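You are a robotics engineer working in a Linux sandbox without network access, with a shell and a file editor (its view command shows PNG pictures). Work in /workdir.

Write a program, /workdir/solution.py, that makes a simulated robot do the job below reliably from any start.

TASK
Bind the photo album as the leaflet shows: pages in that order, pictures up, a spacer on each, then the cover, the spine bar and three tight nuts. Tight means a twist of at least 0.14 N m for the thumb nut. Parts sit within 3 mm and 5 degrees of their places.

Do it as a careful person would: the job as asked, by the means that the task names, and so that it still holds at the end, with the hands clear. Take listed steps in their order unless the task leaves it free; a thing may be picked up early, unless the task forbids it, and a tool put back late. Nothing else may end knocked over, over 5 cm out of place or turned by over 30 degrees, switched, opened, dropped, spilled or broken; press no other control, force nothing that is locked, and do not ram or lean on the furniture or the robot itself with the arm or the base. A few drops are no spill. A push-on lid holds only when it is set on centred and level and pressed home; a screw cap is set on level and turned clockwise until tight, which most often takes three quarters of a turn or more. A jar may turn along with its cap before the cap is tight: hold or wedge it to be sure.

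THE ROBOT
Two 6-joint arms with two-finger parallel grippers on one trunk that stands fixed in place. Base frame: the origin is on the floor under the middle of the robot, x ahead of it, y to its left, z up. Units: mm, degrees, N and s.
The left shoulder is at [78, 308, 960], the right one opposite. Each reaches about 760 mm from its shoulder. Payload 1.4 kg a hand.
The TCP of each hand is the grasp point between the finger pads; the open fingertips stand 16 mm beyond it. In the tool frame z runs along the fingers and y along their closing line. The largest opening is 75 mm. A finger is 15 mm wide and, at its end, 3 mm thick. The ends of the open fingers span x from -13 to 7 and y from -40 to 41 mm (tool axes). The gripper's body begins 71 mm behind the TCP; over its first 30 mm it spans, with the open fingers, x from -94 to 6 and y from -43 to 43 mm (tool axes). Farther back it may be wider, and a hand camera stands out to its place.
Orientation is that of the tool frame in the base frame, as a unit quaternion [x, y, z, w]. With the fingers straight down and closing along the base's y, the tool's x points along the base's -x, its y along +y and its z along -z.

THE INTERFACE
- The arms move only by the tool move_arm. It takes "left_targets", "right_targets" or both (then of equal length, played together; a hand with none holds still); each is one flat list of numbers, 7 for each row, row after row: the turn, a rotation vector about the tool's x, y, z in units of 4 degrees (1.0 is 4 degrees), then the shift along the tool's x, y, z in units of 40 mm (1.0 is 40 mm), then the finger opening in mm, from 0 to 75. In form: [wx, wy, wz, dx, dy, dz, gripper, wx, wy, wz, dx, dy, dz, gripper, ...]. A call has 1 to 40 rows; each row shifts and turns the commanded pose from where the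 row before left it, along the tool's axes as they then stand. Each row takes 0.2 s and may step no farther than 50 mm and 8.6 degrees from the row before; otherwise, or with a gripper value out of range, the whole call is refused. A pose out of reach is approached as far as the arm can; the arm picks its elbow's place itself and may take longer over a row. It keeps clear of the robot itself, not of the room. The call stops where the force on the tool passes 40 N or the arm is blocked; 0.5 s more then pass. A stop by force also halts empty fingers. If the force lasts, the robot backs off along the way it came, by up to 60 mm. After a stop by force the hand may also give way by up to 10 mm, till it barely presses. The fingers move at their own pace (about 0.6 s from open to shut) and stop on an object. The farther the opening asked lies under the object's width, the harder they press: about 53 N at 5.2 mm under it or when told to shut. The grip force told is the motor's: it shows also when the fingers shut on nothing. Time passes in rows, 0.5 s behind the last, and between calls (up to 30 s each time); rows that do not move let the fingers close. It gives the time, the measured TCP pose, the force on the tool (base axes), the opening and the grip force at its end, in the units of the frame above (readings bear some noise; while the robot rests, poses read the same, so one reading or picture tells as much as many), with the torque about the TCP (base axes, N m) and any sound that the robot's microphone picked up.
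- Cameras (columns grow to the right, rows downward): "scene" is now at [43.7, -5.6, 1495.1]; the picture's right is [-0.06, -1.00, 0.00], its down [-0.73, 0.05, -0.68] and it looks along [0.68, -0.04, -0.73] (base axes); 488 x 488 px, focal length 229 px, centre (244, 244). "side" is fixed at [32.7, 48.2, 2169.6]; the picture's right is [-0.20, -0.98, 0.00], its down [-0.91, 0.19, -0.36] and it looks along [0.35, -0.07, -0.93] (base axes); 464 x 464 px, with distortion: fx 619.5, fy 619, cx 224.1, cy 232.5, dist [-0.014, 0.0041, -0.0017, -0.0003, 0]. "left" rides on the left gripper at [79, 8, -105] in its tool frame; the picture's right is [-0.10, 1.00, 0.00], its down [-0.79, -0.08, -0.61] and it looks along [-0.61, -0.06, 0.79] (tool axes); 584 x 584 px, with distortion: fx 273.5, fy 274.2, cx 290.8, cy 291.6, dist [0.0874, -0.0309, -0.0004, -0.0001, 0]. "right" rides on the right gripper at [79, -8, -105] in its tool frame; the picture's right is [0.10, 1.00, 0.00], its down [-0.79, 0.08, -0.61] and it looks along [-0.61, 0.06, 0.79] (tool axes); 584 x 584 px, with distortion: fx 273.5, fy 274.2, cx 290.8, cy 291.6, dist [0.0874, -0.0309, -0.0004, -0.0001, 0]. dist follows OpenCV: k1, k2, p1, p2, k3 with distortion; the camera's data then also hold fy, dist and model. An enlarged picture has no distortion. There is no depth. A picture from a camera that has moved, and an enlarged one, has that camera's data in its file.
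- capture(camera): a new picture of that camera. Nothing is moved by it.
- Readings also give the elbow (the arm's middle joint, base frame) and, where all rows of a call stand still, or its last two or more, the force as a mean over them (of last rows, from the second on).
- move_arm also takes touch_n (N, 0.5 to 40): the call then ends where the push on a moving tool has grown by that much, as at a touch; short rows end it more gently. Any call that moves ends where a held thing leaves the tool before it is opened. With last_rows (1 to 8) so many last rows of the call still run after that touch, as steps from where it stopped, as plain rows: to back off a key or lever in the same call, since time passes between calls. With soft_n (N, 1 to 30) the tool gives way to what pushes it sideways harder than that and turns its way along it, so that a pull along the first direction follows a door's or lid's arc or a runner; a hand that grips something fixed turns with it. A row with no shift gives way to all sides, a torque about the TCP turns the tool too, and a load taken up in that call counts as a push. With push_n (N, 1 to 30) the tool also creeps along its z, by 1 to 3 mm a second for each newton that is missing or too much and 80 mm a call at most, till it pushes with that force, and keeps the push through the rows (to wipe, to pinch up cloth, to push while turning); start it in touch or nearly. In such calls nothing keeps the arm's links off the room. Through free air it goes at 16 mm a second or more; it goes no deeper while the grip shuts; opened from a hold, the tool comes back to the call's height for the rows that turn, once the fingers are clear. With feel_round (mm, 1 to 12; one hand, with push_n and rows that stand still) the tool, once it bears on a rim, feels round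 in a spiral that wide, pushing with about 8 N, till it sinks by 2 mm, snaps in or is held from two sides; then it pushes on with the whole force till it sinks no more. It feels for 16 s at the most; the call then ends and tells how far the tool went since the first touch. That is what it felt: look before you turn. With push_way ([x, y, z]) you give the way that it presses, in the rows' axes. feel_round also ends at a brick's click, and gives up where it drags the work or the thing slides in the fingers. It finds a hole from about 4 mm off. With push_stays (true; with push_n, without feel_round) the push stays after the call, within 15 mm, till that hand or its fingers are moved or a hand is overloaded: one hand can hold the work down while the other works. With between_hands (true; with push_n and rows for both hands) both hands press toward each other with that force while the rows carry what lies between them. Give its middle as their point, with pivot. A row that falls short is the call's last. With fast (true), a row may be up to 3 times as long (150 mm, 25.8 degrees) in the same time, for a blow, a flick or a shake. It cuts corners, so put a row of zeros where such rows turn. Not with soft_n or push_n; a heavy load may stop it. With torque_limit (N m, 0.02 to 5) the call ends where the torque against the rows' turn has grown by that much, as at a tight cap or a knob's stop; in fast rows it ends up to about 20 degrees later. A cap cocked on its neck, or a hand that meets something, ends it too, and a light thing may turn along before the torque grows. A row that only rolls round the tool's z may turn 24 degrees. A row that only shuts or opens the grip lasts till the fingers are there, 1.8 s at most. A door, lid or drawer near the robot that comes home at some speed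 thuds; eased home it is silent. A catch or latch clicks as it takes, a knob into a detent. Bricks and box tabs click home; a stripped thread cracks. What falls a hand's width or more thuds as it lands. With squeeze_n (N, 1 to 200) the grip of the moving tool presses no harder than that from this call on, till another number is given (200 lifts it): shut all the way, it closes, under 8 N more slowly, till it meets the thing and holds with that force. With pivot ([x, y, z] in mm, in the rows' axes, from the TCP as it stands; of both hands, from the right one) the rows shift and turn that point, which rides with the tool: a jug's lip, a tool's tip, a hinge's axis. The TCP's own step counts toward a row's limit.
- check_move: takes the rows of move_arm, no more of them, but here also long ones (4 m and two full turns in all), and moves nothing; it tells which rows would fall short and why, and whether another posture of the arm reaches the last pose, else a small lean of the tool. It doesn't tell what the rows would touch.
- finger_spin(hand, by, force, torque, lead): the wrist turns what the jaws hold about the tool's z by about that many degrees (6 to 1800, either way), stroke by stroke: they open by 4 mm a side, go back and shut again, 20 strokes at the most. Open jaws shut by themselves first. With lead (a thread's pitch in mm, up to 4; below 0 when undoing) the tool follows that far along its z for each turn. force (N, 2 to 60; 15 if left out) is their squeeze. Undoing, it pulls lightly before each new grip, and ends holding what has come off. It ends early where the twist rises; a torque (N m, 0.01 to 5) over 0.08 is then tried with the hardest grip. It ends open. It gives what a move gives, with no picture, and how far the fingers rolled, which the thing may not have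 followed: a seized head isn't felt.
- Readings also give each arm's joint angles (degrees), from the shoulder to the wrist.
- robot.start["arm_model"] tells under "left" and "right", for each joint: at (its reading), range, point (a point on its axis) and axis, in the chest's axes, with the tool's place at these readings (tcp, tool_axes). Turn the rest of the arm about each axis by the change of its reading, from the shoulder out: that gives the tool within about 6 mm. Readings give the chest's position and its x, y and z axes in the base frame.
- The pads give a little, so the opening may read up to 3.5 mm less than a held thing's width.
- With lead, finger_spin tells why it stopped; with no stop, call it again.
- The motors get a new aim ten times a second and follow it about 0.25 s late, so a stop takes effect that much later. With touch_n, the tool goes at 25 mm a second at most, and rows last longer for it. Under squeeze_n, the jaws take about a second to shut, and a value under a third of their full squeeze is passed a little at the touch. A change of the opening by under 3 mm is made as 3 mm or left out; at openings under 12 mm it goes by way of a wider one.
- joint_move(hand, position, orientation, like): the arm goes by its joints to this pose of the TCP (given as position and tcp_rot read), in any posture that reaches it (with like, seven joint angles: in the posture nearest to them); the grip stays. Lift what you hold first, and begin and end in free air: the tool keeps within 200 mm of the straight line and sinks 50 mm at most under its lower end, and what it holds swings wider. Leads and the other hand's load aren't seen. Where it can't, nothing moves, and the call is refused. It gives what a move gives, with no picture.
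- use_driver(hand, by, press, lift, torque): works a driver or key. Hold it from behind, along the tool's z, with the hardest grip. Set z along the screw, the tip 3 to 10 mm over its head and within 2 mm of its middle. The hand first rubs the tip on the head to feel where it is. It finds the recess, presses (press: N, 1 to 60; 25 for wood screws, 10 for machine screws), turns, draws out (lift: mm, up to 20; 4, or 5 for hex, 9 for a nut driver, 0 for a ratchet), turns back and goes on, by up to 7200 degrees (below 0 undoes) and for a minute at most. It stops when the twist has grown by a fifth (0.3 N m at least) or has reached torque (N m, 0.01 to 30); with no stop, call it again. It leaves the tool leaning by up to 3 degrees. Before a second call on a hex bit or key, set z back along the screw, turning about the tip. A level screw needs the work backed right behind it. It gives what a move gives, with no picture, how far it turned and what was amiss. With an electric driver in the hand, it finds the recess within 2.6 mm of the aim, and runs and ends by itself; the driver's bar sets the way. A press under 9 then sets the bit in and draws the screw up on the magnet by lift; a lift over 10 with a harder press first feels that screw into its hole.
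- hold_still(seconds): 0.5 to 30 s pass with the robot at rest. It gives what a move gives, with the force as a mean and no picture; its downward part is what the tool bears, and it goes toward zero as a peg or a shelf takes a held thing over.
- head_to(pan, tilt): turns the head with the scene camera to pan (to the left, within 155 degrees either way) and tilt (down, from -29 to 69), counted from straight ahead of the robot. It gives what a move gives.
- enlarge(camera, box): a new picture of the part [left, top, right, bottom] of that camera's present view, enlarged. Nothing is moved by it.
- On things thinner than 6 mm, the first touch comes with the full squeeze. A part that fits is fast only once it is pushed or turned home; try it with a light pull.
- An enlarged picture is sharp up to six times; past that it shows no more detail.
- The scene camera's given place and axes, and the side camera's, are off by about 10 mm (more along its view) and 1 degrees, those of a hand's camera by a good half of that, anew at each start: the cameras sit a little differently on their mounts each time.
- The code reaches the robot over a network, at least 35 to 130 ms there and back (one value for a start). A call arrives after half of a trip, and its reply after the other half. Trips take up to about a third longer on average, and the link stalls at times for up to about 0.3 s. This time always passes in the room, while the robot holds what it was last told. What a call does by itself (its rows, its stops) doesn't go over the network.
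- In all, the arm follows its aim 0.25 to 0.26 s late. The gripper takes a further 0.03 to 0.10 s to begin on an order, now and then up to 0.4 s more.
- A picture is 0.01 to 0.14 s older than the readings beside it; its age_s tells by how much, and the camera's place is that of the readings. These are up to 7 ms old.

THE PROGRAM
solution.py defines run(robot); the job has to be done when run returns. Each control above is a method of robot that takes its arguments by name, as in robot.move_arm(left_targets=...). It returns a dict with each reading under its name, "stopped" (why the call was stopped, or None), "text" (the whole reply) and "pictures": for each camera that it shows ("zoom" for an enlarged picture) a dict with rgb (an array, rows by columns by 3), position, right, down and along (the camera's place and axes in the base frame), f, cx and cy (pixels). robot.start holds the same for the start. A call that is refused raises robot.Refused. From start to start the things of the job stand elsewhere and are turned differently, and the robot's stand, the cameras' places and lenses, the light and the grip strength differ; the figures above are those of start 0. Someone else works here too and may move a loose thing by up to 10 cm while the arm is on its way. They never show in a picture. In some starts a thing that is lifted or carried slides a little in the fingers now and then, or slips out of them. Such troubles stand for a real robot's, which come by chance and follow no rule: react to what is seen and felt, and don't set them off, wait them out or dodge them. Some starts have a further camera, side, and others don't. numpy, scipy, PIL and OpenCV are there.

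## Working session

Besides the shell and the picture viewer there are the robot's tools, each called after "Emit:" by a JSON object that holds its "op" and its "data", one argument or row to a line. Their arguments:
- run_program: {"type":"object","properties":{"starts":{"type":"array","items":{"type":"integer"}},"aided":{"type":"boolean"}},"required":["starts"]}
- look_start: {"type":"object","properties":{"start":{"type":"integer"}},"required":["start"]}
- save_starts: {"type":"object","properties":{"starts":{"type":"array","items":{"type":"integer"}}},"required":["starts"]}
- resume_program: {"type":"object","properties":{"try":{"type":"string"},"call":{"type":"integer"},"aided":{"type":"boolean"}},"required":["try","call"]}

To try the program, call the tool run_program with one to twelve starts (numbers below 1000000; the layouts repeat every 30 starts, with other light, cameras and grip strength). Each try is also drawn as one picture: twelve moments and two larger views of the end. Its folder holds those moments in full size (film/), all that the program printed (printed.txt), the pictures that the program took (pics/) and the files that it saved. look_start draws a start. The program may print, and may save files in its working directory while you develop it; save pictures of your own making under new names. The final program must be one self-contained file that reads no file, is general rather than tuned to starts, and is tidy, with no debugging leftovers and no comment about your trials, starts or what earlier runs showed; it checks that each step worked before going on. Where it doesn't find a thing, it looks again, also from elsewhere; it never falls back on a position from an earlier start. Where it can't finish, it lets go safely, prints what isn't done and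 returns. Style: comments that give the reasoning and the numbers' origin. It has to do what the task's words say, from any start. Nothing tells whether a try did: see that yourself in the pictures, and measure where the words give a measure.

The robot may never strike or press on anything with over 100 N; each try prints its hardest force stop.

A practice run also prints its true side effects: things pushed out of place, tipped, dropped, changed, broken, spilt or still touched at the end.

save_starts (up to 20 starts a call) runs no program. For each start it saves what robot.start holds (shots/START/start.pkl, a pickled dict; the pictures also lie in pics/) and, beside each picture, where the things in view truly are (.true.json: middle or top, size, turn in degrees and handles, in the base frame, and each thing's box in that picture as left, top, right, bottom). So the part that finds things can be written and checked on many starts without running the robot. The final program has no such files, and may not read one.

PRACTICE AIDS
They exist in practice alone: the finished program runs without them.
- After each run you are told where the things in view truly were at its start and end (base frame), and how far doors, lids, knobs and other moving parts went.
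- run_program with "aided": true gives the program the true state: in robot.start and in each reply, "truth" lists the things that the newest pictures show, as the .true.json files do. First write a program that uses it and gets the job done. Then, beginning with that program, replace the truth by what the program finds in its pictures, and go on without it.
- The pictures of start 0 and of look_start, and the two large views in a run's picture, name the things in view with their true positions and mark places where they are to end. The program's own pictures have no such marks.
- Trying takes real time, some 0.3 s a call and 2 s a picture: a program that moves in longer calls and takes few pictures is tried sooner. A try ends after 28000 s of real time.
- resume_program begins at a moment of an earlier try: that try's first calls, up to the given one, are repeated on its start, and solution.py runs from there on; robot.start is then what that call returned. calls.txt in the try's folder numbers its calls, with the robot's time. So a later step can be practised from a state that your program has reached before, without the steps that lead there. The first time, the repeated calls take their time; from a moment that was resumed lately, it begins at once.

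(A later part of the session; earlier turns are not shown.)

```bash
cd /workdir; cat src/d_things.py src/e_arm.py
```

```text
# ---------------------------------------------------------------- the things
# A part's frame has its origin under its middle hole, z up as in the finished album and x toward
# the spine. The jig's frame, at the foot of its middle post, is the world's. All sizes were
# measured in pictures taken from many sides.

X_AXIS, Y_AXIS, UP = np.eye(3)
POSTS = np.array([[0, -58.0, 0], [0, 0, 0], [0, 58.0, 0]])
TIP = 50.0            # height of the posts
TABLE = -40.0         # the jig holds the album's back 40 mm over the table
RAILS = -25.0         # top of the rails on which the strips lie
PAGE_TOPS = 108.0     # fore-edges of the pages that stand in their rack
SLOT_PITCH = 34.0


def jig_shape():
    """The wooden frame, the album's back in it, and the posts."""
    shape = Shape().box((-129, 20.5), (-94.5, 94.5), (-4.5, 0), edges=False)
    shape.box((-99, 20.5), (-94.5, 94.5), (TABLE, -1), edges=False)
    shape.line((20.6, -93, -0.35), (20.6, 93, -0.35), UP, X_AXIS)
    shape.line((11.5, -84, -0.3), (11.5, 84, -0.3), UP)
    shape.line((-128.8, -70, -4.4), (-128.8, 70, -4.4), -X_AXIS)
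    for s in (-1, 1):
        shape.box((-136.8, -99), sorted((s * 72.8, s * 94.5)), (TABLE, -1), edges=False)
        shape.line((-135, s * 94.65, -0.35), (19, s * 94.65, -0.35), UP, s * Y_AXIS)
        shape.line((-128, s * 85.5, -0.1), (10, s * 85.5, -0.1), UP)
        shape.line((-135, s * 94.8, -39), (19, s * 94.8, -39), s * Y_AXIS)
        shape.line((20, s * 94.6, -38), (20, s * 94.6, -2), s * Y_AXIS, X_AXIS)
        shape.line((-136.8, s * 94.3, -38), (-136.8, s * 94.3, -2), s * Y_AXIS, -X_AXIS)
        shape.line((-136.6, s * 72.8, -38), (-136.6, s * 72.8, -7), -s * Y_AXIS, -X_AXIS)
        shape.line((-136.8, s * 74, -39.2), (-136.8, s * 93, -39.2), -X_AXIS)
    for _, y, _ in POSTS:
        shape.rod(0, y, 0, TIP - 3, 2.5).box((-2, 2), (y - 2, y + 2), (0, TIP), edges=False)
    return shape


def part_shape(spine, leaf=0):
    """A strip with three holes, `spine` thick, with or without a leaf `leaf` thick on it."""
    shape = Shape().box((-129 if leaf else -11, 11), (-85, 85), (0, spine))
    if leaf > spine:
        shape.box((-129, -11.5), (-85, 85), (0, leaf), edges=False)
        shape.line((-129, -85, leaf), (-129, 85, leaf), UP, -X_AXIS)
        for s in (-1, 1):
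            shape.line((-129, s * 85, leaf), (-11.5, s * 85, leaf), UP, s * Y_AXIS)
    for _, y, _ in POSTS:
        shape.ring(0, y, spine, 3.0)
    return shape


def leaflet_shape():
    """A board with a grid of four by three panels; x runs to the reader's right and y up."""
    shape = Shape().box((-210, 210), (0, 300), (-4, 0))
    for x in np.linspace(-201.5, 201.5, 5):
        shape.line((x, 8, 0), (x, 270, 0), UP, step=4)
    for y in np.linspace(8, 270, 4):
        shape.line((-201.5, y, 0), (201.5, y, 0), UP, step=4)
    return shape


def flat_pattern(*rectangles):
    shape = Shape()
    for (x0, x1), (y0, y1) in rectangles:
        corners = [(x0, y0, 0), (x1, y0, 0), (x1, y1, 0), (x0, y1, 0)]
        for a, b in zip(corners, corners[1:] + corners[:1]):
            shape.line(a, b, UP)
    return shape


JIG, LEAFLET = jig_shape(), leaflet_shape()
PROPPED = turn(y=30.6) @ axes(-X_AXIS, UP)      # the leaflet leans back
PANELS = np.array([(x, y, 0) for y in (183, 95.5, 8) for x in (-201.5, -100.75, 0, 100.75)])      # lower left corners
SPACER, BAR, PAGE, COVER = part_shape(3), part_shape(6), part_shape(2, 5), part_shape(5, 5)
# The page rack's frame lies on the level of the pages' tops; its dividers end 80 mm lower.
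PAGE_RACK = Shape().box((-100, 100), (-125, 125), (-148, -80), edges=False)
STANDING = shift(0, -2.5, -129) @ axes(Y_AXIS, -X_AXIS)
STRIP_RACK = Shape().box((-48, 48), (-150, 150), (TABLE, RAILS - 9), edges=False)
TABLE_TOP = Shape().box((-450, 450), (-900, 900), (TABLE - 40, TABLE), edges=False)
TRUNK = Shape().box((-200, 150), (-450, 450), (0, 845), edges=False).box((-60, 80), (-50, 50), (845, 1350), edges=False)


class Part:
    def __init__(self, name, shape, T):
        self.name, self.shape, self.T = name, shape, T
        self.in_hand = self.colour = None

    @property
    def thickness(self):
        return self.shape.boxes[0][2, 1]

    @property
    def thing(self):
        return self.shape, self.T

    @property
    def middle(self):
        return apply(self.T, self.shape.boxes[0].mean(1))


# ---------------------------------------------------------------- the arms

class Trouble(Exception):
    """A step that could not be done."""


JOINTS = [0, 1, 3, 4, 5, 6]      # the third of the seven readings belongs to no joint


PLATE_EDGE = 155, 850            # x and z of the upper front edge of the plate that bears the arms
PARKED = np.array([-45.0, 5, 105, 78, 90, -45])      # joint angles that hold a hand high and aside


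def leaning(angle):
    """The hand pointing down, and by an angle ahead along x, with its fingers closing along y."""
    return turn(y=-angle) @ axes(-UP, Y_AXIS)


class Chain:
    """The nominal kinematics of one arm, in the base frame."""

    def __init__(self, model, chest):
        self.at = np.array(model['at'])[JOINTS]
        self.low, self.high = np.array(model['range'], float)[JOINTS].T
        self.low[2] = 20      # the elbow is straight at 14 degrees and must not come near it
        self.points = apply(chest, np.array(model['point'])[JOINTS])
        self.axes = unit(np.array(model['axis'])[JOINTS]) @ chest[:3, :3].T
        self.tool = chest @ pose(Rotation.from_matrix(np.transpose(model['tool_axes'])).as_matrix(), model['tcp'])

    def links(self, q):
        """The tool's pose, and a point and the axis of each joint."""
        R, p, points, directions = np.eye(3), np.zeros(3), [], []
        for step, point, axis in zip(rot(self.axes * (q - self.at)[:, None]), self.points, self.axes):
            points.append(R @ point + p)
            directions.append(R @ axis)
            R = R @ step
            p = points[-1] - R @ point
        return pose(R, p) @ self.tool, np.array(points), np.array(directions)

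    def solve(self, T, q):
        """Joint angles near q that give the pose T, whatever their limits; None if there are none."""
        scale = np.array([3.0, 3, 3, 1, 1, 1])
        for _ in range(40):
            tool, points, directions = self.links(q)
            error = offset(tool, T) * scale
            if abs(error).max() < 0.02:
                return q
            J = twists(directions, points, tool[:3, 3]) * scale[:, None]
            step = np.linalg.solve(J.T @ J + 0.01 * np.eye(6), J.T @ error)
            q = q + step * min(1, 20 / abs(step).max())
        return None


def twists(directions, points, at):
    """How a pose at a place turns and shifts for one degree about each of these axes (columns)."""
    return np.vstack([directions.T, np.radians(np.cross(directions, at - points)).T])


def finger_shape(opening):
    """The outline of the fingers as their own camera sees it, in the tool frame."""
    shape = Shape()
    for s in (-1, 1):
        for a, b, normal in (((5.0, 3.7, 11.6), (5.8, 7.3, -11.9), X_AXIS),
                             ((8.2, 6.7, -16.3), (9.6, 17.2, -43.5), X_AXIS),
                             ((6.7, 0.5, 13.2), (6.6, 2.5, 13.3), X_AXIS),
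                             ((4.2, 0.25, 16.2), (-2.9, 0.2, 16.1), -s * Y_AXIS),
                             ((-9.2, -0.2, 13.2), (-51.7, 2.3, -35.5), -s * Y_AXIS)):
            shape.line(*((np.add(end, (0, opening / 2, 0)) * (1, s, 1)) for end in (a, b)), normal, step=0.7)
    return shape


@functools.lru_cache
def hand_balls(opening):
    """The hand as balls (x, y, z, radius) in the tool frame."""
    balls = []
    # Each finger is a wedge: at the depth z it reaches from x = far to 7 and is 2 r thick.
    for z, far, r in ((14, -7, 2), (10, -11, 2.2), (5, -16, 2.6), (0, -20, 3), (-6, -26, 3.5), (-13, -33, 4),
                      (-21, -42, 5.5), (-31, -55, 7.5), (-44, -80, 11), (-60, -94, 16)):
        for x in np.linspace(far + r, 7 - r, int((7 - far) / (1.6 * r)) + 1):
            balls += [(x, s * (opening / 2 + r), z, r) for s in (-1, 1)]
    balls += [(x, y, -84, 20) for x in np.linspace(-76, -12, 4) for y in np.linspace(-27, 27, 3)]      # the body
    balls += [(-44, 0, z, 36) for z in (-120, -145, -170)]                                            # its motor
    balls += [(x, 0, -125, 12) for x in range(0, 80, 18)] + [(86, 0, -114, 24)]                       # the camera
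    return np.array(balls)


class Arm:
    """One arm, moved in the world's frame by a model of where its hand truly is.

    The readings are the motors'; the hand lies some millimetres and degrees from them. The model
    has 28 numbers, which a Kalman filter learns from what the hand's camera sees: the pose of the
    arm's base (6), the joints' zeros (6), their sag under the hand's weight (3), the play of the
    first joint (1), the camera's seat (6), and a rest (6) that is forgotten as the hand travels."""

    BASE, ZEROS, SAG, PLAY, SEAT, REST = slice(0, 6), slice(6, 12), slice(12, 15), 15, slice(16, 22), slice(22, 28)
    # Means and spreads as found by fitting the model to several arms; the fourth joint errs most.
    MEAN = np.r_[np.zeros(6), 0, 0.5, 0, 2.0, 0, 0, 0, 0.5, 0.5, 0.12, np.zeros(12)]
    SPREAD = np.r_[1, 1, 1.2, 15, 12, 10, 0.7, 1, 1, 2.2, 1.7, 1, 0.3, 0.4, 0.4, 0.04,
                   0.4, 0.4, 0.4, 1, 1, 1, 0.15, 0.15, 0.15, 0.7, 0.7, 0.7]
    # How far (degrees) each joint stays behind its aim by friction; the first one's play is included.
    SLACK = np.array([0.25, 0.25, 0.3, 0.3, 0.2, 0.15])

    def __init__(self, robot, side):
        start = robot.start
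        self.robot, self.side, self.sign = robot, side, 1 if side == 'left' else -1
        self.chain = Chain(start['arm_model'][side], pose(np.transpose(start['chest axes']), start['chest position']))
        self.base = np.eye(4)
        self.state, self.spread = self.MEAN.copy(), np.diag(self.SPREAD ** 2)
        self.sense, self.trim, self.lag = np.zeros(6), np.zeros(6), 0.0
        self.q = np.array(start[side + '_joint angles'])[JOINTS]
        self.read(start)
        self.aim, self.goal = self.reading, self.q
        self.mount = inv(self.reading) @ camera_pose(start['pictures'][side])
        self.grip, self.held = 75.0, None

    # ---- the model

    def read(self, reply):
        self.reply = reply
        self.reading = pose(Rotation.from_quat(reply[self.side + '_tcp_rot']).as_matrix(), reply[self.side + '_position'])
        self.opening = reply[self.side + '_opening']
        self.force = np.array(reply[self.side + '_contact_force'])
        self.torque = np.array(reply[self.side + '_torque'])
        angles = np.array(reply[self.side + '_joint angles'])[JOINTS]
        # The TCP's position is read more finely than the angles of the three large joints.
        tool, points, directions = self.chain.links(angles)
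        J = twists(directions, points, tool[:3, 3]) / np.array([0.1, 0.1, 0.1, 0.2, 0.2, 0.2])[:, None]
        error = offset(tool, self.reading) / np.array([0.1, 0.1, 0.1, 0.2, 0.2, 0.2])
        self.arrive(angles + np.linalg.solve(J.T @ J + np.eye(6) / 0.06 ** 2, J.T @ error))

    def arrive(self, q):
        """Takes note that the motors have come to the angles q."""
        self.lag = np.clip(self.lag + (q[0] - self.q[0]) / max(self.state[self.PLAY], 0.03), -1, 1)
        keep = np.ones(28)
        keep[self.REST] = np.exp(-abs(q - self.q).max() / 12)
        self.state = self.state * keep
        self.spread = self.spread * np.outer(keep, keep) + np.diag((1 - keep ** 2) * self.SPREAD ** 2)
        self.q = q

    def loads(self, q):
        """The lever (100 mm) of the hand's weight about the second, fourth and fifth joint, as columns."""
        tool, points, directions = self.chain.links(q)
        lever = -np.cross(directions, apply(tool, (-25, 0, -85)) - points)[:, 2] / 100
        return np.diag(lever - (0, 4, 0, 0, 0, 0))[:, [1, 3, 4]]

    def bends(self, q):
        return self.state[self.ZEROS] + self.loads(q) @ self.state[self.SAG]

    def mounted(self):
        """The pose of the nominal arm's base in the world, and that of the hand on its tool."""
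        seat = self.state[self.SEAT]
        return self.base @ motion(self.state[self.BASE], self.chain.points[0]), pose(rot(seat[:3]), seat[3:])

    def links(self, q):
        base, seat = self.mounted()
        tool, points, directions = self.chain.links(q + self.bends(q))
        hand = base @ tool @ seat
        return motion(self.state[self.REST], hand[:3, 3]) @ hand, apply(base, points), directions @ base[:3, :3].T

    @property
    def angles(self):
        """The joint angles now, with the first joint's play taken out."""
        return self.q - np.eye(6)[0] * self.lag * self.state[self.PLAY]

    @property
    def hand(self):
        return self.links(self.angles)[0]

    def solve(self, T, seed=None):
        """The joint angles that bring the hand to the world pose T, or None."""
        seed = self.goal if seed is None else np.asarray(seed, float)
        base, seat = self.mounted()
        q = self.chain.solve(inv(base) @ inv(motion(self.state[self.REST], T[:3, 3])) @ T @ inv(seat), seed)
        return None if q is None else q - self.bends(q - self.bends(q))

    def posture(self, T):
        """The joint angles for a world pose that keep farthest from the joints' limits."""
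        seeds = [0, 50, 80, 20, 90, 0], [50, 60, 110, -60, 140, 90], [50, 60, 110, -60, 40, -90]
        return max((self.solve(T, seed) for seed in (self.goal, *seeds)), key=self.margin)

    def margin(self, q):
        """How far the arm is from the nearest of its limits, in degrees or in steps of 2 mm."""
        if q is None:
            return -99.0
        # The robot keeps its wrist, the hand's motor and the camera this far off its base plate.
        tool, points, _ = self.chain.links(q)
        places = np.vstack([points[3], apply(tool, [(-44, 0, -167), (86, 0, -114), (-94, 0, -75)])])
        room = np.linalg.norm(np.maximum(places[:, ::2] - PLATE_EDGE, 0), axis=1) - (63, 48, 36, 42)
        return min(*(q - self.chain.low), *(self.chain.high - q), *(room / 2))

    def sensitivity(self):
        """How the hand's pose changes with each number of the model."""
        hand, points, directions = self.links(self.angles)
        at, R, B = hand[:3, 3], hand[:3, :3], self.base[:3, :3]
        J = twists(directions, points, at)
        return np.hstack([twists(B.T, points[:1], at), np.vstack([0 * B, B]), J, J @ self.loads(self.q),
                          -self.lag * J[:, :1], np.kron(np.eye(2), R), np.eye(6)])

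    def doubt(self):
        J = self.sensitivity()
        return J @ self.spread @ J.T + doubt(0.05, 0.2)

    def learn(self, hand, spread):
        """Takes in that the hand was seen at this pose, with this doubt left."""
        before = self.doubt()
        gain = self.spread @ self.sensitivity().T @ np.linalg.inv(before)
        for _ in range(3):
            self.state = self.state + gain @ offset(self.hand, hand)
        after = np.linalg.inv(np.linalg.inv(before) + np.linalg.inv(spread + doubt(0.03, 0.1)))
        self.spread = self.spread - gain @ (before - after) @ gain.T

    def balls(self, q=None, opening=None, seen_by_own=False):
        """The hand and the arm as balls in the world; the hand's camera doesn't hide its own view."""
        hand, points, directions = self.links(self.angles if q is None else q)
        own = hand_balls(round(self.opening if opening is None else opening))
        own = own[own[:, 0] < 10] if seen_by_own else own
        arm = np.vstack([np.linspace(points[1], points[2], 5), np.linspace(points[2], points[3], 7),
                         points[4], points[4] + 0.7 * (points[4] - apply(hand, (-44, 0, -167)))])
        return np.vstack([np.c_[apply(hand, own[:, :3]), own[:, 3]], np.c_[arm, np.full(len(arm), 44.0)]])

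    # ---- moving

    def follow(self, path, grip=None, pace=1.0, **options):
        """Moves through a list of joint angles; gives the reason of an early stop, or None.

        Each aim lies ahead of its goal by the joint's slack, on the side toward which it moves."""
        self.grip = self.grip if grip is None else float(grip)
        aims, last = [self.aim], self.goal
        for q in path:
            self.sense = np.clip(self.sense + (q - last) / 0.1, -1, 1)
            self.trim = self.trim * np.exp(-abs(q - last).max() / 25)
            lead = self.trim + self.sense * self.SLACK
            n = int(max(np.divide(gap(aims[-1], self.chain.links(q + lead)[0]), (30, 7))) / pace) + 1
            aims += [self.chain.links(last + (q - last) * (i + 1) / n + lead)[0] for i in range(n)]
            last = q
        self.goal = last
        for k in range(1, len(aims), 40):
            steps = [inv(a) @ b for a, b in zip(aims[k - 1:k + 39], aims[k:k + 40])]
            rows = [float(v) for D in steps for v in (*rotvec(D[:3, :3]) / 4, *D[:3, 3] / 40, self.grip)]
            reply = self.robot.move_arm(**{self.side + '_targets': rows}, **options)
            if len(path) > 1 and not reply['stopped']:
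                self.arrive(path[-2])
            self.read(reply)
            if reply['stopped']:
                log('STOPPED', self.side, reply['stopped'], self.force)  # dev
                self.aim, self.goal = self.reading, self.angles
                self.sense, self.trim = np.zeros(6), np.zeros(6)
                return reply['stopped']
        self.aim = aims[-1]
        return None

    def trace(self, poses, seed=None):
        """The joint angles along a list of world poses, or None where the arm cannot follow them."""
        path = [self.goal if seed is None else seed]
        for T in poses:
            path.append(self.solve(T, path[-1]))
            if self.margin(path[-1]) < 0:
                return None
        return path[1:]

    def line(self, T, step=15.0, **options):
        """Moves the hand along a straight line to T, `step` mm a row."""
        start = self.links(self.goal)[0]
        n = int(max(np.divide(gap(start, T), (step, 5)))) + 1
        path = self.trace([blend(start, T, (i + 1) / n) for i in range(n)])
        if path is None:
            raise Trouble(f'the {self.side} arm cannot reach far enough')
        return self.follow(path, **options)

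    def rebase(self):
        """Lets the next move count from where the arm has come to, not from where it was sent."""
        self.trim = np.clip(self.trim + self.goal - self.angles, -1.2, 1.2)
        self.goal = self.angles

    def home_in(self, T, points=((0, 0, 0),), within=0.8, tries=5):
        """Corrects the hand by its readings until these points of it are that near their places."""
        for _ in range(tries):
            if np.linalg.norm(apply(self.hand, points) - apply(T, points), axis=1).max() < within:
                break
            self.rebase()
            self.line(T)

    def refresh(self):
        """Reads the arm anew: it creeps a little after each move."""
        self.read(self.robot.hold_still(seconds=0.5))

    def take(self, part):
        self.held, part.in_hand = part, inv(self.hand) @ part.T

    def set_grip(self, opening, **options):
        self.follow([self.goal], grip=opening, **options)


def camera_pose(picture):
    R = np.transpose([picture['right'], picture['down'], picture['along']])
    return pose(Rotation.from_matrix(R).as_matrix(), picture['position'])
```

```bash
cd /workdir; cat src/f_bench.py src/g_survey.py
```

```text
# ---------------------------------------------------------------- the bench

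class Camera:
    def __init__(self, robot, name):
        self.robot, self.name = robot, name
        self.lens = View(robot.start['pictures'][name], np.eye(4))

    def view(self, T, points=None, margin=15.0):
        """A new picture from the pose T; with points, enlarged to show them and `margin` mm around."""
        if points is None:
            return View(self.robot.capture(camera=self.name)['pictures'][self.name], T)
        size, points = self.lens.size, apply(inv(T), np.atleast_2d(points))
        pad = (margin * self.lens.f[0] / np.linalg.norm(points, axis=1))[:, None]
        u = self.lens.px(points)
        low, high = np.clip((u - pad).min(0), 0, size), np.clip((u + pad).max(0), 0, size)
        half = max((high - low).max() / 2, size / 14)
        middle = np.clip((low + high) / 2, half, size - half)
        box = [float(v) for v in (*(middle - half), *(middle + half))]
        return View(self.robot.enlarge(camera=self.name, box=box)['pictures']['zoom'], T)


class Bench:
    """The robot and all that it knows of the things before it."""

    def __init__(self, robot):
        self.robot = robot
        self.left, self.right = self.arms = Arm(robot, 'left'), Arm(robot, 'right')
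        self.cameras = {name: Camera(robot, name) for name in ('scene', 'left', 'right')}
        self.head = np.eye(4)      # the scene camera's pose; the head keeps still between surveys
        self.fixtures = {}         # what stays where it is, by name
        self.parts = []            # what is to be moved
        self.stack = []            # the parts that are on the posts, from the bottom up

    def other(self, arm):
        return self.right if arm is self.left else self.left

    @property
    def height(self):
        """The top of the stack at the posts."""
        return sum(part.thickness for part in self.stack)

    def things(self, but=()):
        for arm in self.arms:
            if arm.held:
                arm.held.T = arm.hand @ arm.held.in_hand
        return [part.thing for part in (*self.fixtures.values(), *self.parts) if part not in but]

    # ---- looking

    def look(self, arm=None, points=None, margin=15.0):
        """A view of an arm's camera, or of the scene camera, that knows what may be in its way."""
        if arm:
            arm.refresh()
            view = self.cameras[arm.side].view(arm.hand @ arm.mount, points, margin)
        else:
            view = self.cameras['scene'].view(self.head, points, margin)
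        view.screens = self.things()
        view.balls = np.vstack([one.balls(seen_by_own=one is arm) for one in self.arms])
        return view

    def fix(self, arm, view):
        """Learns from the jig in a view of the arm's camera where the hand truly is."""
        hand, spread = arm.hand, arm.doubt()
        fit = align([view], [self.fixtures['jig'].thing], hand[:3, 3], spread, rounds=1 + 2 * (spread[0, 0] > 1))
        log('  fix', arm.side, round(fit.quality, 2), offset(hand, inv(fit.move) @ hand), np.diag(fit.spread) ** .5)  # dev
        dump('fix', view, [(JIG, fit.move)])  # dev
        if fit.quality > 0.4:
            arm.learn(inv(fit.move) @ hand, fit.spread)
            carry([view], arm.hand @ inv(hand))
            view.screens = self.things()
        return fit.quality > 0.4

    def locate(self, views, parts, spread, centre=None, rounds=1):
        """Corrects the poses of parts, as one rigid body, if the views show them; gives the fit's quality."""
        for view in views:
            view.screens = self.things(but=parts)
        centre = np.mean([part.middle for part in parts], 0) if centre is None else centre
        fit = align(views, [part.thing for part in parts], centre, spread, rounds)
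        log('  locate', parts[0].name, np.array(fit.qualities), offset(shift(*centre), fit.move @ shift(*centre)), np.diag(fit.spread) ** .5)  # dev
        for view in views: dump('loc', view, [(p.shape, fit.move @ p.T) for p in parts])  # dev
        if fit.quality > 0.4:
            for part in parts:
                part.T = fit.move @ part.T
            for arm in self.arms:
                if arm.held in parts:
                    arm.take(arm.held)
        return fit.quality

    # ---- moving

    def surroundings(self, arm, but=()):
        """Gives a function that tells how far the arm, at given joint angles, keeps from everything."""
        boxes = [(inv(T), spans) for shape, T in self.things([arm.held, *but]) for spans in shape.boxes]
        frames, spans = map(np.array, zip(*boxes))
        other = self.other(arm).balls()
        load = apply(arm.held.in_hand, arm.held.shape.skin()) if arm.held not in (None, *but) else np.zeros((0, 3))

        def clearance(q, opening=None):
            balls = np.vstack([arm.balls(q, opening), np.c_[apply(arm.links(q)[0], load), np.ones(len(load))]])
            P = balls[:, :3] @ frames[:, :3, :3].transpose(0, 2, 1) + frames[:, None, :3, 3]
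            outside = np.maximum(spans[:, None, :, 0] - P, P - spans[:, None, :, 1])
            to_boxes = np.linalg.norm(np.maximum(outside, 0), axis=2) + np.minimum(outside.max(2), 0)
            to_arm = cdist(other[:, :3], balls[:, :3]) - other[:, 3:] - 10
            return (np.minimum(to_boxes.min(0), to_arm.min(0)) - balls[:, 3]).min()

        return clearance

    def route(self, arm, goal):
        """A short path of joint angles to a goal that keeps 25 mm from everything, except near its ends."""
        clearance = self.surroundings(arm)
        ends = [(q, clearance(q)) for q in (arm.goal, goal)]

        def distance(a, b):      # roughly how far any point of the hand travels, in mm
            return np.linalg.norm((a - b) * (9, 9, 7, 4, 4, 2.5))

        def spare(q):
            return clearance(q) - min(25, *(c - 1 + 0.1 * distance(q, end) for end, c in ends))

        def free(a, b):
            s = 0.0
            while s < 1:
                room = spare(a + s * (b - a))
                if room < 0:
                    return False
                s += max(room, 8) / max(distance(a, b), 1)
            return True

        random = np.random.default_rng(0)
        low, high = arm.chain.low + 4, arm.chain.high - 4
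        paths = [[arm.goal, goal]]
        for _ in range(1500):
            shares = np.sort(random.uniform(size=random.integers(1, 3)))
            vias = [arm.goal + s * (goal - arm.goal) + random.normal(size=6) * random.uniform(3, 30) for s in shares]
            paths.append([arm.goal, *np.clip(vias, low, high), goal])
        for path in sorted(paths, key=lambda path: sum(map(distance, path, path[1:]))):
            if all(spare(q) > 0 for q in path[1:-1]) and all(map(free, path, path[1:])):
                return path[1:]
        raise Trouble(f'the {arm.side} arm finds no free way')

    def travel(self, arm, goal, **options):
        """Brings the hand round all things to a pose, or the arm to given joint angles."""
        goal = arm.posture(goal) if np.ndim(goal) == 2 else np.asarray(goal, float)
        if arm.margin(goal) < 0:
            raise Trouble(f'the {arm.side} arm cannot reach far enough')
        if arm.follow(self.route(arm, goal), **options):
            raise Trouble(f'the {arm.side} arm was stopped on its way')

    def park(self, arm):
        """Takes an arm out of the scene camera's view of the table."""
        self.travel(arm, PARKED)


# ---------------------------------------------------------------- the survey

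def find_jig(bench, pan, tilt):
    """Turns the head and founds the world's frame on the jig; gives the views of the table, or None."""
    bench.robot.head_to(pan=pan, tilt=tilt)
    camera, claimed = bench.cameras['scene'], camera_pose(bench.robot.capture(camera='scene')['pictures']['scene'])
    tiles = [camera.view(claimed, (430, y, 750), 250) for y in (-340, 40, 420)]
    pattern = flat_pattern(((-130, 11.5), (-85.5, 85.5)), ((-137, 20.6), (-94.6, 94.6)))
    # The jig's top is sought on several levels round that of a work table, 780 mm over the floor.
    found = [search(tiles, pattern, z, (250, -350), (750, 350), np.arange(-20, 21, 2.0))[0] for z in range(740, 821, 20)]
    head = inv(max(found, key=lambda item: item[0])[1]) @ claimed
    view = camera.view(head, JIG.skin())
    fit = align([view], [(JIG, np.eye(4))], (-60, 0, 0), doubt(1.2, (12, 6, 15)), rounds=2)
    log('jig', [round(float(f[0]), 2) for f in found], round(fit.quality, 2))  # dev
    if fit.quality < 0.55:
        return None
    bench.head = inv(fit.move) @ head
    carry(tiles, bench.head @ inv(claimed))
    # The robot stands level as the jig does; only the camera's claimed place and heading are used.
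    base = pose(p=bench.head[:3, 3]) @ turn(z=heading(bench.head @ inv(claimed))) @ pose(p=-claimed[:3, 3])
    for arm in bench.arms:
        arm.base = base
    bench.fixtures = {name: Part(name, shape, T) for name, shape, T in (
        ('jig', JIG, np.eye(4)), ('table', TABLE_TOP, np.eye(4)), ('trunk', TRUNK, base))}
    return tiles


def tint(view, points):
    """The mean colour of a view at these points, on a logarithmic scale."""
    return np.median(sample(view.log, view.px(points)), axis=0)


def find_strips(bench, tiles):
    """The six spacers and the spine bar on their rails, or None."""
    def pierced(T):      # the gaps between the strips have their outline too, but no holes
        view = max(tiles, key=lambda view: -abs(view.px(T[:3, 3]) - view.size / 2).max())
        holes = apply(T, POSTS)
        return np.linalg.norm(tint(view, holes) - tint(view, np.vstack([holes + d * T[:3, 1] for d in (-8, 8)])))

    found = search(tiles, flat_pattern(((-11, 11), (-85, 85))), RAILS + 3, (-300, 100), (150, 650), np.arange(-120, -59, 2.0))
    poses = []
    for _, T in sorted(found[:30], key=lambda item: -item[0] * min(pierced(item[1]), 0.5)):
        if len(poses) < 7 and all(gap(T, other)[0] > 30 for other in poses):
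            poses.append(T)
    strips = [Part('spacer', SPACER, T @ shift(z=-3)) for T in sorted(poses, key=lambda T: T[1, 3])]
    view = bench.look(points=np.vstack([apply(strip.T, SPACER.skin()) for strip in strips]))
    # Brass is far poorer in blue than the spacers' card.
    bar = max(strips, key=lambda strip: tint(view, apply(strip.T, POSTS / 2 + (5, 0, 3))) @ (1, 0, -1))
    bar.name, bar.shape = 'spine bar', BAR
    if len(strips) < 7 or min(bench.locate([view], [strip], doubt((0.1, 0.1, 1), (2, 2, 0.2))) for strip in strips) < 0.4:
        return None
    middle = np.mean([strip.middle for strip in strips], 0)
    bench.fixtures['rails'] = Part('rails', STRIP_RACK, shift(*middle[:2]) @ turn(z=heading(bar.T) + 90))
    return strips


def find_sheets(bench, tiles):
    """The seven sheets that stand in their rack, each with the colour of its upper edge, or None."""
    slots = [shift(y=k * SLOT_PITCH) for k in range(-3, 4)]
    comb = flat_pattern(*[((-85, 85), (slot[1, 3] - 2.5, slot[1, 3] + 2.5)) for slot in slots])
    found = search(tiles, comb, PAGE_TOPS, (-300, -600), (150, -100), np.arange(-30, 31, 2.0))
    view = bench.look(points=apply(found[0][1], PAGE_RACK.skin() * (1, 1.3, 1) + (0, 0, 50)), margin=40)
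    # The comb fits nearly as well one slot aside, but then one of its sheets is not there.
    racks = []
    for _, T in found[:3]:
        bench.parts = [Part('page', PAGE, T @ slot @ STANDING) for slot in slots]
        bench.locate([view], bench.parts, doubt((0.3, 0.3, 1), (3, 3, 0.5)))
        qualities = [bench.locate([view], [sheet], doubt((1, 0.1, 0.3), (1, 1, 0.2))) for sheet in bench.parts]
        racks.append((min(qualities), T, bench.parts))
    quality, rack, sheets = max(racks, key=lambda item: item[0])
    if quality < 0.35:
        return None
    bench.fixtures['rack'] = Part('rack', PAGE_RACK, rack)
    for sheet in sheets:
        sheet.colour = tint(view, apply(sheet.T, np.linspace((-126, -80, 5), (-126, 80, 5), 40)))
    cover = min(sheets, key=lambda sheet: sheet.colour.mean())
    cover.name, cover.shape = 'cover', COVER
    log([(s.name, s.colour) for s in sheets])  # dev
    dump('rack', view, [s.thing for s in sheets])  # dev
    return sheets


def read_leaflet(bench, pages):
    """The pages in the order of the leaflet's steps, or None."""
    def on_panels(*points):
        return PANELS[:, None] + np.c_[points, np.zeros(len(points))]

    drawn, blank = on_panels((25, 40), (50, 48), (75, 38), (50, 22)), on_panels((5, 55), (8, 10), (95, 10), (96, 60))
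    view = bench.look(points=[(x, y, z) for x, z in ((40, TABLE), (380, 230)) for y in (-380, 380)], margin=0)
    light = cv2.GaussianBlur(view.log.mean(2), (0, 0), 1.5)
    # The leaflet stands where each of its twelve drawings is darker than the paper round it.
    places = np.array(list(itertools.product(range(30, 300, 6), range(-250, 251, 6), [TABLE + 2])))
    found = []
    for angle in range(-30, 31, 2):
        dark, bright = (sample(light, view.px(apply(turn(z=angle) @ PROPPED, points) + places[:, None, None]))
                        for points in (drawn, blank))
        score = np.tanh(3 * (bright.min(2) - dark.mean(2))).mean(1)
        found.append((score.max(), shift(*places[score.argmax()]) @ turn(z=angle) @ PROPPED))
    score, T = max(found, key=lambda item: item[0])
    leaflet = bench.fixtures['leaflet'] = Part('leaflet', LEAFLET, T)
    view = bench.look(points=apply(T, LEAFLET.skin()))
    if score < 0.5 or bench.locate([view], [leaflet], doubt((0.2, 0.5, 1.5), (4, 4, 0.5)), rounds=2) < 0.4:
        return None
    # Steps 2 to 7 each add a page, whose colour shows left and right of its photo.
    rims = on_panels(*np.linspace((17.5, 38), (25, 49.5), 8), *np.linspace((75, 33), (82, 44), 8))
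    printed = [tint(view, apply(leaflet.T, rims[k])) - tint(view, apply(leaflet.T, blank[k])) for k in range(1, 7)]

    def hues(colours):      # free of brightness and of the light's own colour
        colours = np.array(colours) - np.mean(colours, axis=0)
        colours -= colours.mean(1, keepdims=True)
        return colours / colours.std()

    misfit = cdist(hues(printed), hues([page.colour for page in pages]))
    steps, order = linear_sum_assignment(misfit ** 2)
    log('leaflet', round(score, 2), leaflet.T[:3, 3], round(heading(leaflet.T)) + 90, order, misfit[steps, order], np.sort(misfit, 1)[:, 1])  # dev
    return [pages[k] for k in order] if misfit[steps, order].max() < 1 else None


def survey(bench):
    """Finds the jig and the parts, and gives these in the order in which they go on the posts."""
    for arm in bench.arms:
        arm.follow([PARKED])
    for pan, tilt in ((0, 55), (12, 48), (-12, 60)):
        bench.parts = []
        tiles = find_jig(bench, pan, tilt)
        strips = tiles and find_strips(bench, tiles)
        sheets = strips and find_sheets(bench, tiles)
        pages = sheets and read_leaflet(bench, [sheet for sheet in sheets if sheet.shape is PAGE])
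        if pages:
            bench.parts = strips + sheets
            spacers = [strip for strip in strips if strip.shape is SPACER]
            last = [part for shape in (COVER, BAR) for part in bench.parts if part.shape is shape]
            return [*itertools.chain(*zip(pages, spacers)), *last]
    raise Trouble('the jig, the parts or the leaflet cannot be made out')


def calibrate(bench, arm):
    """Measures how the camera sits on the hand, and begins to learn the arm's errors on the jig."""
    fingers, seats = finger_shape(arm.opening), []
    for k, (lean, swing, at) in enumerate(((25, 10, (-130, 30, 170)), (35, 60, (-60, 110, 130)), (40, 25, (-150, 40, 110)))):
        bench.travel(arm, shift(at[0], at[1] * arm.sign, at[2]) @ turn(z=-swing * arm.sign) @ leaning(lean))
        view = bench.look(arm, apply(arm.hand, (0, 0, -10)), margin=55)
        view.T, view.screens, view.balls = arm.mount, [], view.balls[:0]
        seats.append(view)
        if k == 0:
            fit = align(seats, [(fingers, np.eye(4))], arm.mount[:3, 3], doubt(0.6, 6), rounds=2)
            log('mount', arm.side, round(fit.quality, 2), offset(arm.mount, inv(fit.move) @ arm.mount))  # dev
            dump('fingers', view, [(fingers, fit.move)])  # dev
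            arm.mount = inv(fit.move) @ arm.mount
        bench.fix(arm, bench.look(arm, JIG.skin(), margin=50 if k == 0 else 20))
```

```bash
cd /workdir; cat src/h_stack.py src/dev.py src/x2.py src/x3.py build.py off.py sh.py lg; ./lg 018
```

```text
# ---------------------------------------------------------------- stacking
# The left hand puts all parts on the posts. From the front no hand gets low enough, as the wrist
# would meet the robot's base plate; so it comes from the left and holds a sheet by its side edge.
# The right hand draws each sheet from the rack by its fore-edge and hands it over.

FORE_EDGE = shift(-121, -50, 2.5) @ turn(z=-26) @ axes(X_AXIS, UP)
MEETING = shift(600, 0, 1080) @ turn(z=46)      # in the base frame; both arms are far from their limits


class Way(NamedTuple):
    """How a part goes down the posts: the hand's pose on it, its own slant, and the opening that lets it go."""
    grip: np.ndarray
    slant: np.ndarray
    opening: float
    retreat: np.ndarray      # the hand's last move, in the tool's axes

    def at(self, height):
        """The part's pose with its lowest hole at this height."""
        return shift(z=height - apply(self.slant, POSTS)[:, 2].min()) @ self.slant


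def ways(part):
    """The ways to hold a part, the plainest first; a slant spares the wrist, but narrows the holes."""
    if part.shape in (SPACER, BAR):
        # By the long edges, with the fingertips between the rails; a lean of 35 degrees makes them the lowest point.
        grips = [shift(0, -24, part.thickness + 8) @ turn(z=90) @ turn(x=-roll) @ leaning(35) for roll in (0, 6, 12)]
        return [Way(grip, turn(z=180), 33, shift(*grip[2, :3] * 45)) for grip in grips]
    slants = [(0, 2), (4, 2), (4, 3), (6, 3.5)] + [(9, 3.5), (12, 4)] * (part.shape is PAGE)
    return [Way(shift(x, 77, 2.5) @ turn(z=swing) @ axes(X_AXIS, -UP), turn(x=roll) @ turn(y=tilt), 14, shift(z=-35))
            for tilt, roll in slants for x in (-35, -24) for swing in (-66, -72, -78)]


def best_way(bench, part):
    """The plainest way that keeps the left arm well within its limits and off the things round the jig."""
    arm = bench.left
    clearance = bench.surroundings(arm, but=[part])

    def merit(way):
        low = way.at(max(bench.height, 25)) @ way.grip
        q = arm.posture(low)
        path = [q] + [arm.solve(T, q) for T in (way.at(TIP + 15) @ way.grip, low @ way.retreat)]
        margin = min(map(arm.margin, path))
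        return min(margin, 8) if margin < 0 else min(margin, 8, clearance(q, way.opening) + 6)

    way = max(ways(part), key=merit)
    log('way', part.name, way.grip[:3, 3], round(heading(way.grip)), rotvec(way.slant[:3, :3]), round(merit(way), 1))  # dev
    return way


def grasp(arm, part, grip, approach, squeeze):
    """Brings the open fingers along a straight approach to their place on a part, and shuts them."""
    target = part.T @ grip
    near = shift(*approach * 0.55) @ target
    arm.line(near)
    arm.home_in(near, within=1.5)
    arm.line(target, step=8)
    arm.home_in(target, within=1.2)
    log('at grasp', offset(target, arm.hand), arm.force)  # dev
    arm.set_grip(0, squeeze_n=squeeze)
    log('shut', arm.opening, arm.reply[arm.side + '_grip_force'], offset(target, arm.hand), arm.force)  # dev


def fetch(bench, arm, part, grip):
    sheet = arm is bench.right
    approach = -50 * (part.T @ grip)[:3, 2] if sheet else 50 * UP
    arm.grip = 26.0 if sheet else 37.0
    neighbours = [other for other in bench.parts if other not in bench.stack and gap(other.T, part.T)[0] < 100]
    bench.travel(arm, shift(*approach) @ part.T @ grip)
    view = bench.look(arm, apply(part.T, part.shape.skin()), margin=40)
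    bench.locate([view], neighbours, arm.doubt() + doubt(0.5, 3), centre=arm.hand[:3, 3], rounds=2)
    bench.locate([view], [part], doubt(0.4, 1))
    grasp(arm, part, grip, approach, 200 if sheet else 15)
    arm.take(part)
    arm.line(shift(*(-30, 0, 75) if sheet else approach) @ arm.hand, step=10)
    log('lifted', arm.opening, arm.force)  # dev


def hand_over(bench, part, way):
    giver, taker = bench.right, bench.left
    bench.travel(giver, giver.base @ MEETING @ inv(part.in_hand))
    scene = bench.look(points=apply(part.T, part.shape.skin()), margin=30)
    bench.locate([scene], [part], giver.doubt() + doubt((1, 1, 3), 3), centre=giver.hand[:3, 3], rounds=3)
    approach = -50 * (part.T @ way.grip)[:3, 2]
    taker.grip = 30.0
    bench.travel(taker, shift(*approach) @ part.T @ way.grip)
    own = bench.look(taker, apply(part.T, part.shape.skin()), margin=10)
    bench.locate([own], [part], taker.doubt() + doubt(0.4, 2), centre=taker.hand[:3, 3], rounds=2)
    grasp(taker, part, way.grip, approach, 200)
    giver.held = None
    giver.set_grip(30)
    taker.refresh()
    taker.take(part)
    giver.line(giver.hand @ shift(z=-50))
    bench.park(giver)


def measure(bench, arm, spread):
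    part = arm.held
    own = bench.look(arm, np.vstack([JIG.skin(), apply(part.T, part.shape.skin())]), margin=5)
    bench.fix(arm, own)
    scene = bench.look(points=apply(part.T, part.shape.skin()), margin=25)
    return bench.locate([own, scene], [part], spread, centre=arm.hand[:3, 3], rounds=2)


def thread(bench, part, way):
    arm = bench.left

    def hand(height):
        return way.at(height) @ inv(part.in_hand)

    def report(tag):  # dev
        bench.things(); log(tag, 'holes', (apply(part.T, POSTS) - POSTS).ravel(), 'F', arm.force, 'q', arm.q.round(), 'open', arm.opening)  # dev

    bench.travel(arm, hand(TIP + 22))
    measure(bench, arm, doubt(1.5, 3))
    report('high')  # dev
    rise = np.ptp(apply(way.slant, POSTS)[:, 2])
    for attempt in range(5):
        arm.line(hand(TIP + 3), step=6)
        for _ in range(4):
            arm.home_in(hand(TIP + 3), apply(part.in_hand, POSTS), within=0.7)
            measure(bench, arm, doubt(0.4, 1))
            report('hover')  # dev
            if abs(apply(part.T, POSTS) - apply(way.at(0), POSTS))[:, :2].max() < 0.7:
                break
        arm.line(hand(TIP - 7 - rise), step=1.5)
        measure(bench, arm, doubt(1, 2))
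        report('seen')  # dev
        if apply(part.T, POSTS)[:, 2].max() < TIP - 3:
            break
        arm.line(hand(TIP + 8), step=4)
    else:
        raise Trouble(f'the {part.name} does not go on the posts')
    # The part is let go as low as the fingers and the arm allow, and slides down the rest.
    clearance, height = bench.surroundings(arm, but=[part]), TIP - 7 - rise
    while height > bench.height + 4:
        q = arm.solve(hand(height - 2))
        if min(arm.margin(q), arm.margin(arm.solve(hand(height - 2) @ way.retreat))) < 2 or clearance(q, way.opening) < 2:
            break
        height -= 2
    arm.line(hand(height), step=4)
    report('low %d' % height)  # dev
    arm.set_grip(way.opening)
    arm.held, part.T = None, shift(z=bench.height)
    bench.stack.append(part)
    arm.line(arm.hand @ way.retreat, step=8)


def seated(bench, part):
    scene = bench.look(points=apply(part.T, part.shape.skin()), margin=25)
    log('placed', part.name, presence([scene], [part.thing]))  # dev
    bench.locate([scene], [part], doubt((2, 2, 0.4), (0.4, 0.4, 4)), centre=part.T[:3, 3], rounds=2)


def stack(bench, part):
    way = best_way(bench, part)
    if part.shape in (PAGE, COVER):
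        bench.park(bench.left)
        fetch(bench, bench.right, part, FORE_EDGE)
        hand_over(bench, part, way)
    else:
        fetch(bench, bench.left, part, way.grip)
    thread(bench, part, way)
    bench.park(bench.left)
    seated(bench, part)


import builtins, pickle, io, time, traceback, base64, os
np.set_printoptions(precision=2, suppress=True, linewidth=200)
_LOG = open("log.txt", "w"); _N = [0]; _CALLS = [0]; _DUMP = [1]; _T0 = time.time()
def log(*a):
    builtins.print(*a, file=_LOG, flush=True)
def dump(tag, view, things=()):
    _N[0] += 1
    log('    #', _N[0], tag)
    if _DUMP[0]:
        d = dict(rgb=cv2.imencode('.jpg', view.rgb, [cv2.IMWRITE_JPEG_QUALITY, 97, cv2.IMWRITE_JPEG_SAMPLING_FACTOR, cv2.IMWRITE_JPEG_SAMPLING_FACTOR_444])[1], f=view.f, c=view.c, dist=view.dist, T=view.T, balls=view.balls, screens=view.screens, things=list(things), tag=tag)
        open('d%03d.pkl' % _N[0], 'wb').write(freeze(d))
class Proxy:
    def __init__(s, robot): s.r = robot; s.start = robot.start; s.Refused = robot.Refused
    def __getattr__(s, name):
        def call(**kw):
            _CALLS[0] += 1
            s.last = getattr(s.r, name)(**kw)
            return s.last
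        return call
def freeze(obj):
    names = {id(v): k for k, v in globals().items() if isinstance(v, (Shape, type)) and getattr(v, '__module__', None) == Shape.__module__}
    class P(pickle.Pickler):
        def persistent_id(s, o):
            if isinstance(o, Proxy): return 'robot'
            if isinstance(o, Camera): return 'camera ' + o.name
            return names.get(id(o))
    b = io.BytesIO(); P(b).dump(obj); return b.getvalue()
def thaw(data, robot=None):
    class U(pickle.Unpickler):
        def persistent_load(s, k):
            if k == 'robot': return robot
            if k.startswith('camera '): return None
            return globals()[k]
    return U(io.BytesIO(data)).load()
def checkpoint(tag, *state):
    log('CHECKPOINT', tag, 'call', _CALLS[0], 'real', round(time.time() - _T0))
    b = state[0]
    for a in b.arms: a.reply = {k: v for k, v in a.reply.items() if k not in ('pictures', 'truth')}
    lenses = {n: (c.lens.f, c.lens.c, c.lens.dist, c.lens.size) for n, c in b.cameras.items()}
    open('cp_%s.pkl' % tag, 'wb').write(freeze((_CALLS[0], lenses, state)))
def restore(robot):
    _CALLS[0], lenses, state = thaw(base64.b64decode(RESUME), robot)
    b = state[0]
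    for n, (f, c, dist, size) in lenses.items():
        cam = Camera.__new__(Camera); cam.robot, cam.name = robot, n
        cam.lens = View(dict(rgb=np.zeros((size, size, 3), np.uint8), f=f[0], fy=f[1], cx=c[0] + .5, cy=c[1] + .5, dist=dist), np.eye(4))
        b.cameras[n] = cam
    return state
def run(robot):
    robot = Proxy(robot)
    try:
        bench = Bench(robot)
        order = survey(bench)
        log(bench.left.base)
        for arm in bench.arms:
            calibrate(bench, arm)
            log(arm.state)
            bench.park(arm)
        checkpoint('ready', bench, order)
        for k, part in enumerate(order[:2]):
            arm = bench.right if part.shape in (PAGE, COVER) else bench.left
            way = fetch(bench, arm, part)
            thread(bench, arm, part, way)
            bench.park(arm)
            checkpoint('p%d' % (k + 1), bench, order)
    except Exception:
        log(traceback.format_exc())
def run(robot):
    robot = Proxy(robot)
    try:
        bench, order = restore(robot)
        for k, part in list(enumerate(order))[len(bench.stack):UPTO]:
            stack(bench, part)
            checkpoint('p%d' % (k + 1), bench, order)
    except Exception:
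        log(traceback.format_exc())
UPTO = 2
#!/usr/bin/env python
"""build.py [x_main.py [checkpoint.pkl]] -> solution.py ; build.py final"""
import sys, glob, base64, re
src = ''.join(open(f).read() for f in sorted(glob.glob('/workdir/src/[a-j]_*.py')))
a = sys.argv[1:]
if a[:1] == ['final']:
    src = ''.join(l for l in src.splitlines(True) if not l.rstrip().endswith('# dev')).rstrip() + '\n'
else:
    src += open('/workdir/src/dev.py').read()
    if len(a) > 1: src += 'RESUME = %r\n' % base64.b64encode(open(a[1], 'rb').read())
    src += open('/workdir/src/' + a[0]).read()
compile(src, 'solution.py', 'exec')
open('/workdir/solution.py', 'w').write(src)
import json, sys, pickle, itertools, time, numpy as np, cv2
from scipy.spatial.transform import Rotation
from scipy.optimize import least_squares
from scipy import ndimage
from typing import NamedTuple
from PIL import Image, ImageDraw
import os
log=print
def dump(*a,**k): pass
for _f in sorted(os.listdir('/workdir/src')):
    if _f[1]=='_' and _f[0] in 'abcdefghij': exec(compile(open('/workdir/src/'+_f).read(),_f,'exec'))
np.set_printoptions(precision=2, suppress=True, linewidth=200)
def campose(p): return pose(Rotation.from_matrix(np.c_[p['right'], p['down'], p['along']]).as_matrix(), p['position'])
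def load(f,W=np.eye(4)):
    p=json.load(open(f+'.json')); p['rgb']=np.array(Image.open(f+'.png').convert('RGB')); return View(p,W@campose(p))
def recview(d,W=np.eye(4)):
    return View(dict(rgb=d['rgb'],f=d['f'],fy=d['fy'],cx=d['c'][0],cy=d['c'][1],dist=d['dist']),W@d['T'])
def draw(view,things,s=2,box=None,col=(0,255,0),gain=1.):
    im=cv2.resize(np.clip(view.rgb*gain,0,255).astype(np.uint8),None,fx=s,fy=s,interpolation=cv2.INTER_CUBIC)
    if things:
        P,D=outline(view,things)
        for u in (view.px(P)+.5)*s-.5: cv2.circle(im,(int(round(u[0]*16)),int(round(u[1]*16))),12,col,-1,cv2.LINE_AA,4)
    if box: im=im[box[1]*s:box[3]*s,box[0]*s:box[2]*s]
    return im
def save(name,ims,cols=None,size=None):
    if not isinstance(ims,list): ims=[ims]
    if size: ims=[cv2.resize(i,None,fx=size/max(i.shape[:2]),fy=size/max(i.shape[:2]),interpolation=cv2.INTER_AREA) for i in ims]
    cols=cols or len(ims); h=max(i.shape[0] for i in ims); w=max(i.shape[1] for i in ims)
    W=np.zeros((h*-(-len(ims)//cols),w*cols,3),np.uint8)
    for k,i in enumerate(ims):
        if i.ndim==2: i=np.dstack([i]*3)
        W[k//cols*h:k//cols*h+i.shape[0],k%cols*w:k%cols*w+i.shape[1]]=i
    Image.fromarray(W).save('/workdir/v/'+name+'.png')
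_s=open('/workdir/src/dev.py').read()
import io,base64,glob
exec(_s[_s.index('class Proxy'):_s.index('def checkpoint')])
def run_dir(r): return sorted(glob.glob('/workdir/runs/%s*'%r))[0]
def dview(r,n):
    d=thaw(open(run_dir(r)+'/d%03d.pkl'%n,'rb').read())
    v=View(dict(rgb=cv2.imdecode(d['rgb'],1),f=d['f'][0],fy=d['f'][1],cx=d['c'][0]+.5,cy=d['c'][1]+.5,dist=d['dist']),d['T']); v.balls=d['balls']; v.screens=[s for s in d['screens'] if all(s[0] is not t[0] or gap(s[1],t[1])[0]>12 for t in d['things'])]
    return v,d['things']
def state(r,tag): return thaw(open(run_dir(r)+'/cp_%s.pkl'%tag,'rb').read())[2]
def culprit(bench,arm,q,but=()):
    B=arm.balls(q); out=[]
    for p in (*bench.fixtures.values(),*bench.parts):
        if p is arm.held or p in but: continue
        for sp in p.shape.boxes:
            P=apply(inv(p.T),B[:,:3]); o=np.maximum(sp[:,0]-P,P-sp[:,1]); d=np.linalg.norm(np.maximum(o,0),axis=1)+np.minimum(o.max(1),0)-B[:,3]
            out.append((round(d.min(),1),p.name,int(d.argmin())-len(B),B[d.argmin()].round()))
    return sorted(out,key=lambda t:t[0])[:3]
"""sh.py RUN size cols n1 n2 ... : overlays of dumped views -> v/m.png ; negative n = without overlay"""
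exec(open('/workdir/off.py').read())
ims=[]
for n in map(int,sys.argv[4:]):
    v,th=dview(sys.argv[1],abs(n)); im=draw(v,th if n>0 else [],2,gain=min(2.2,215/np.percentile(v.rgb,99)))
    cv2.putText(im,str(abs(n)),(8,40),0,1.3,(255,255,0),3); ims.append(im)
save('m',ims,int(sys.argv[3]),int(sys.argv[2]))
#!/bin/bash
# lg [run-prefix] : log without dump lines
d=$(ls -d /workdir/runs/$1* | tail -1); echo $d; awk '/^    # /{printf " #%s",$2; next}{printf "\n%s",$0}END{print ""}' $d/log.txt
/workdir/runs/018_start6

way page [-35.   77.    2.5] -168 [2. 0. 0.] 8
  locate page [0.46] [-0.51  0.03  0.02 -2.07 -1.58  0.37] [0.13 0.16 0.05 0.37 0.13 0.13] #1
  locate page [0.49] [-0.01  0.06  0.04  0.    0.07  0.04] [0.36 0.4  0.08 1.   0.44 0.91] #2
at grasp [-0.02  0.17 -0.1  -1.04  0.3  -0.37] [-7.7 -1.3 -0.3]
shut 4.3 59.3 [-0.14 -0.22 -0.03  0.34 -0.56  0.04] [1.5 0.8 1.5]
lifted 4.3 [ 0.3 -0.7 -1.3]
  locate page [0.] [0. 0. 0. 0. 0. 0.] [1.11 1.13 3.05 3.5  3.66 3.8 ] #3
Traceback (most recent call last):
  File "solution.py", line 1291, in run
    stack(bench, part)
    ~~~~~^^^^^^^^^^^^^
  File "solution.py", line 1229, in stack
    hand_over(bench, part, way)
    ~~~~~~~~~^^^^^^^^^^^^^^^^^^
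  File "solution.py", line 1154, in hand_over
    bench.travel(taker, shift(*approach) @ part.T @ way.grip)
    ~~~~~~~~~~~~^^^^^^^^^^^^^^^^^^^^^^^^^^^^^^^^^^^^^^^^^^^^^
  File "solution.py", line 910, in travel
    if arm.follow(self.route(arm, goal), **options):
       ~~~~~~~~~~^^^^^^^^^^^^^^^^^^^^^^^^^^^^^^^^^^
  File "solution.py", line 707, in follow
    reply = self.robot.move_arm(**{self.side + '_targets': rows}, **options)
  File "solution.py", line 1253, in call
    s.last = getattr(s.r, name)(**kw)
             ~~~~~~~~~~~~~~~~~~^^^^^^
Refused: row 14 steps farther than a row can; nothing moved
```

View /workdir/start0/pics/000_scene.png

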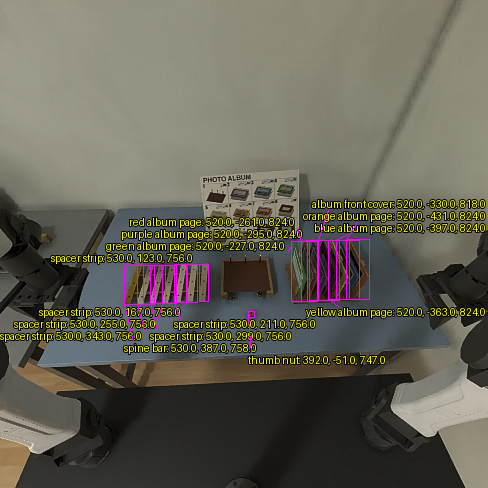

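```bash
cd /workdir; python sh.py 018 600 3 1 2 3
```

```text
(no output)
```

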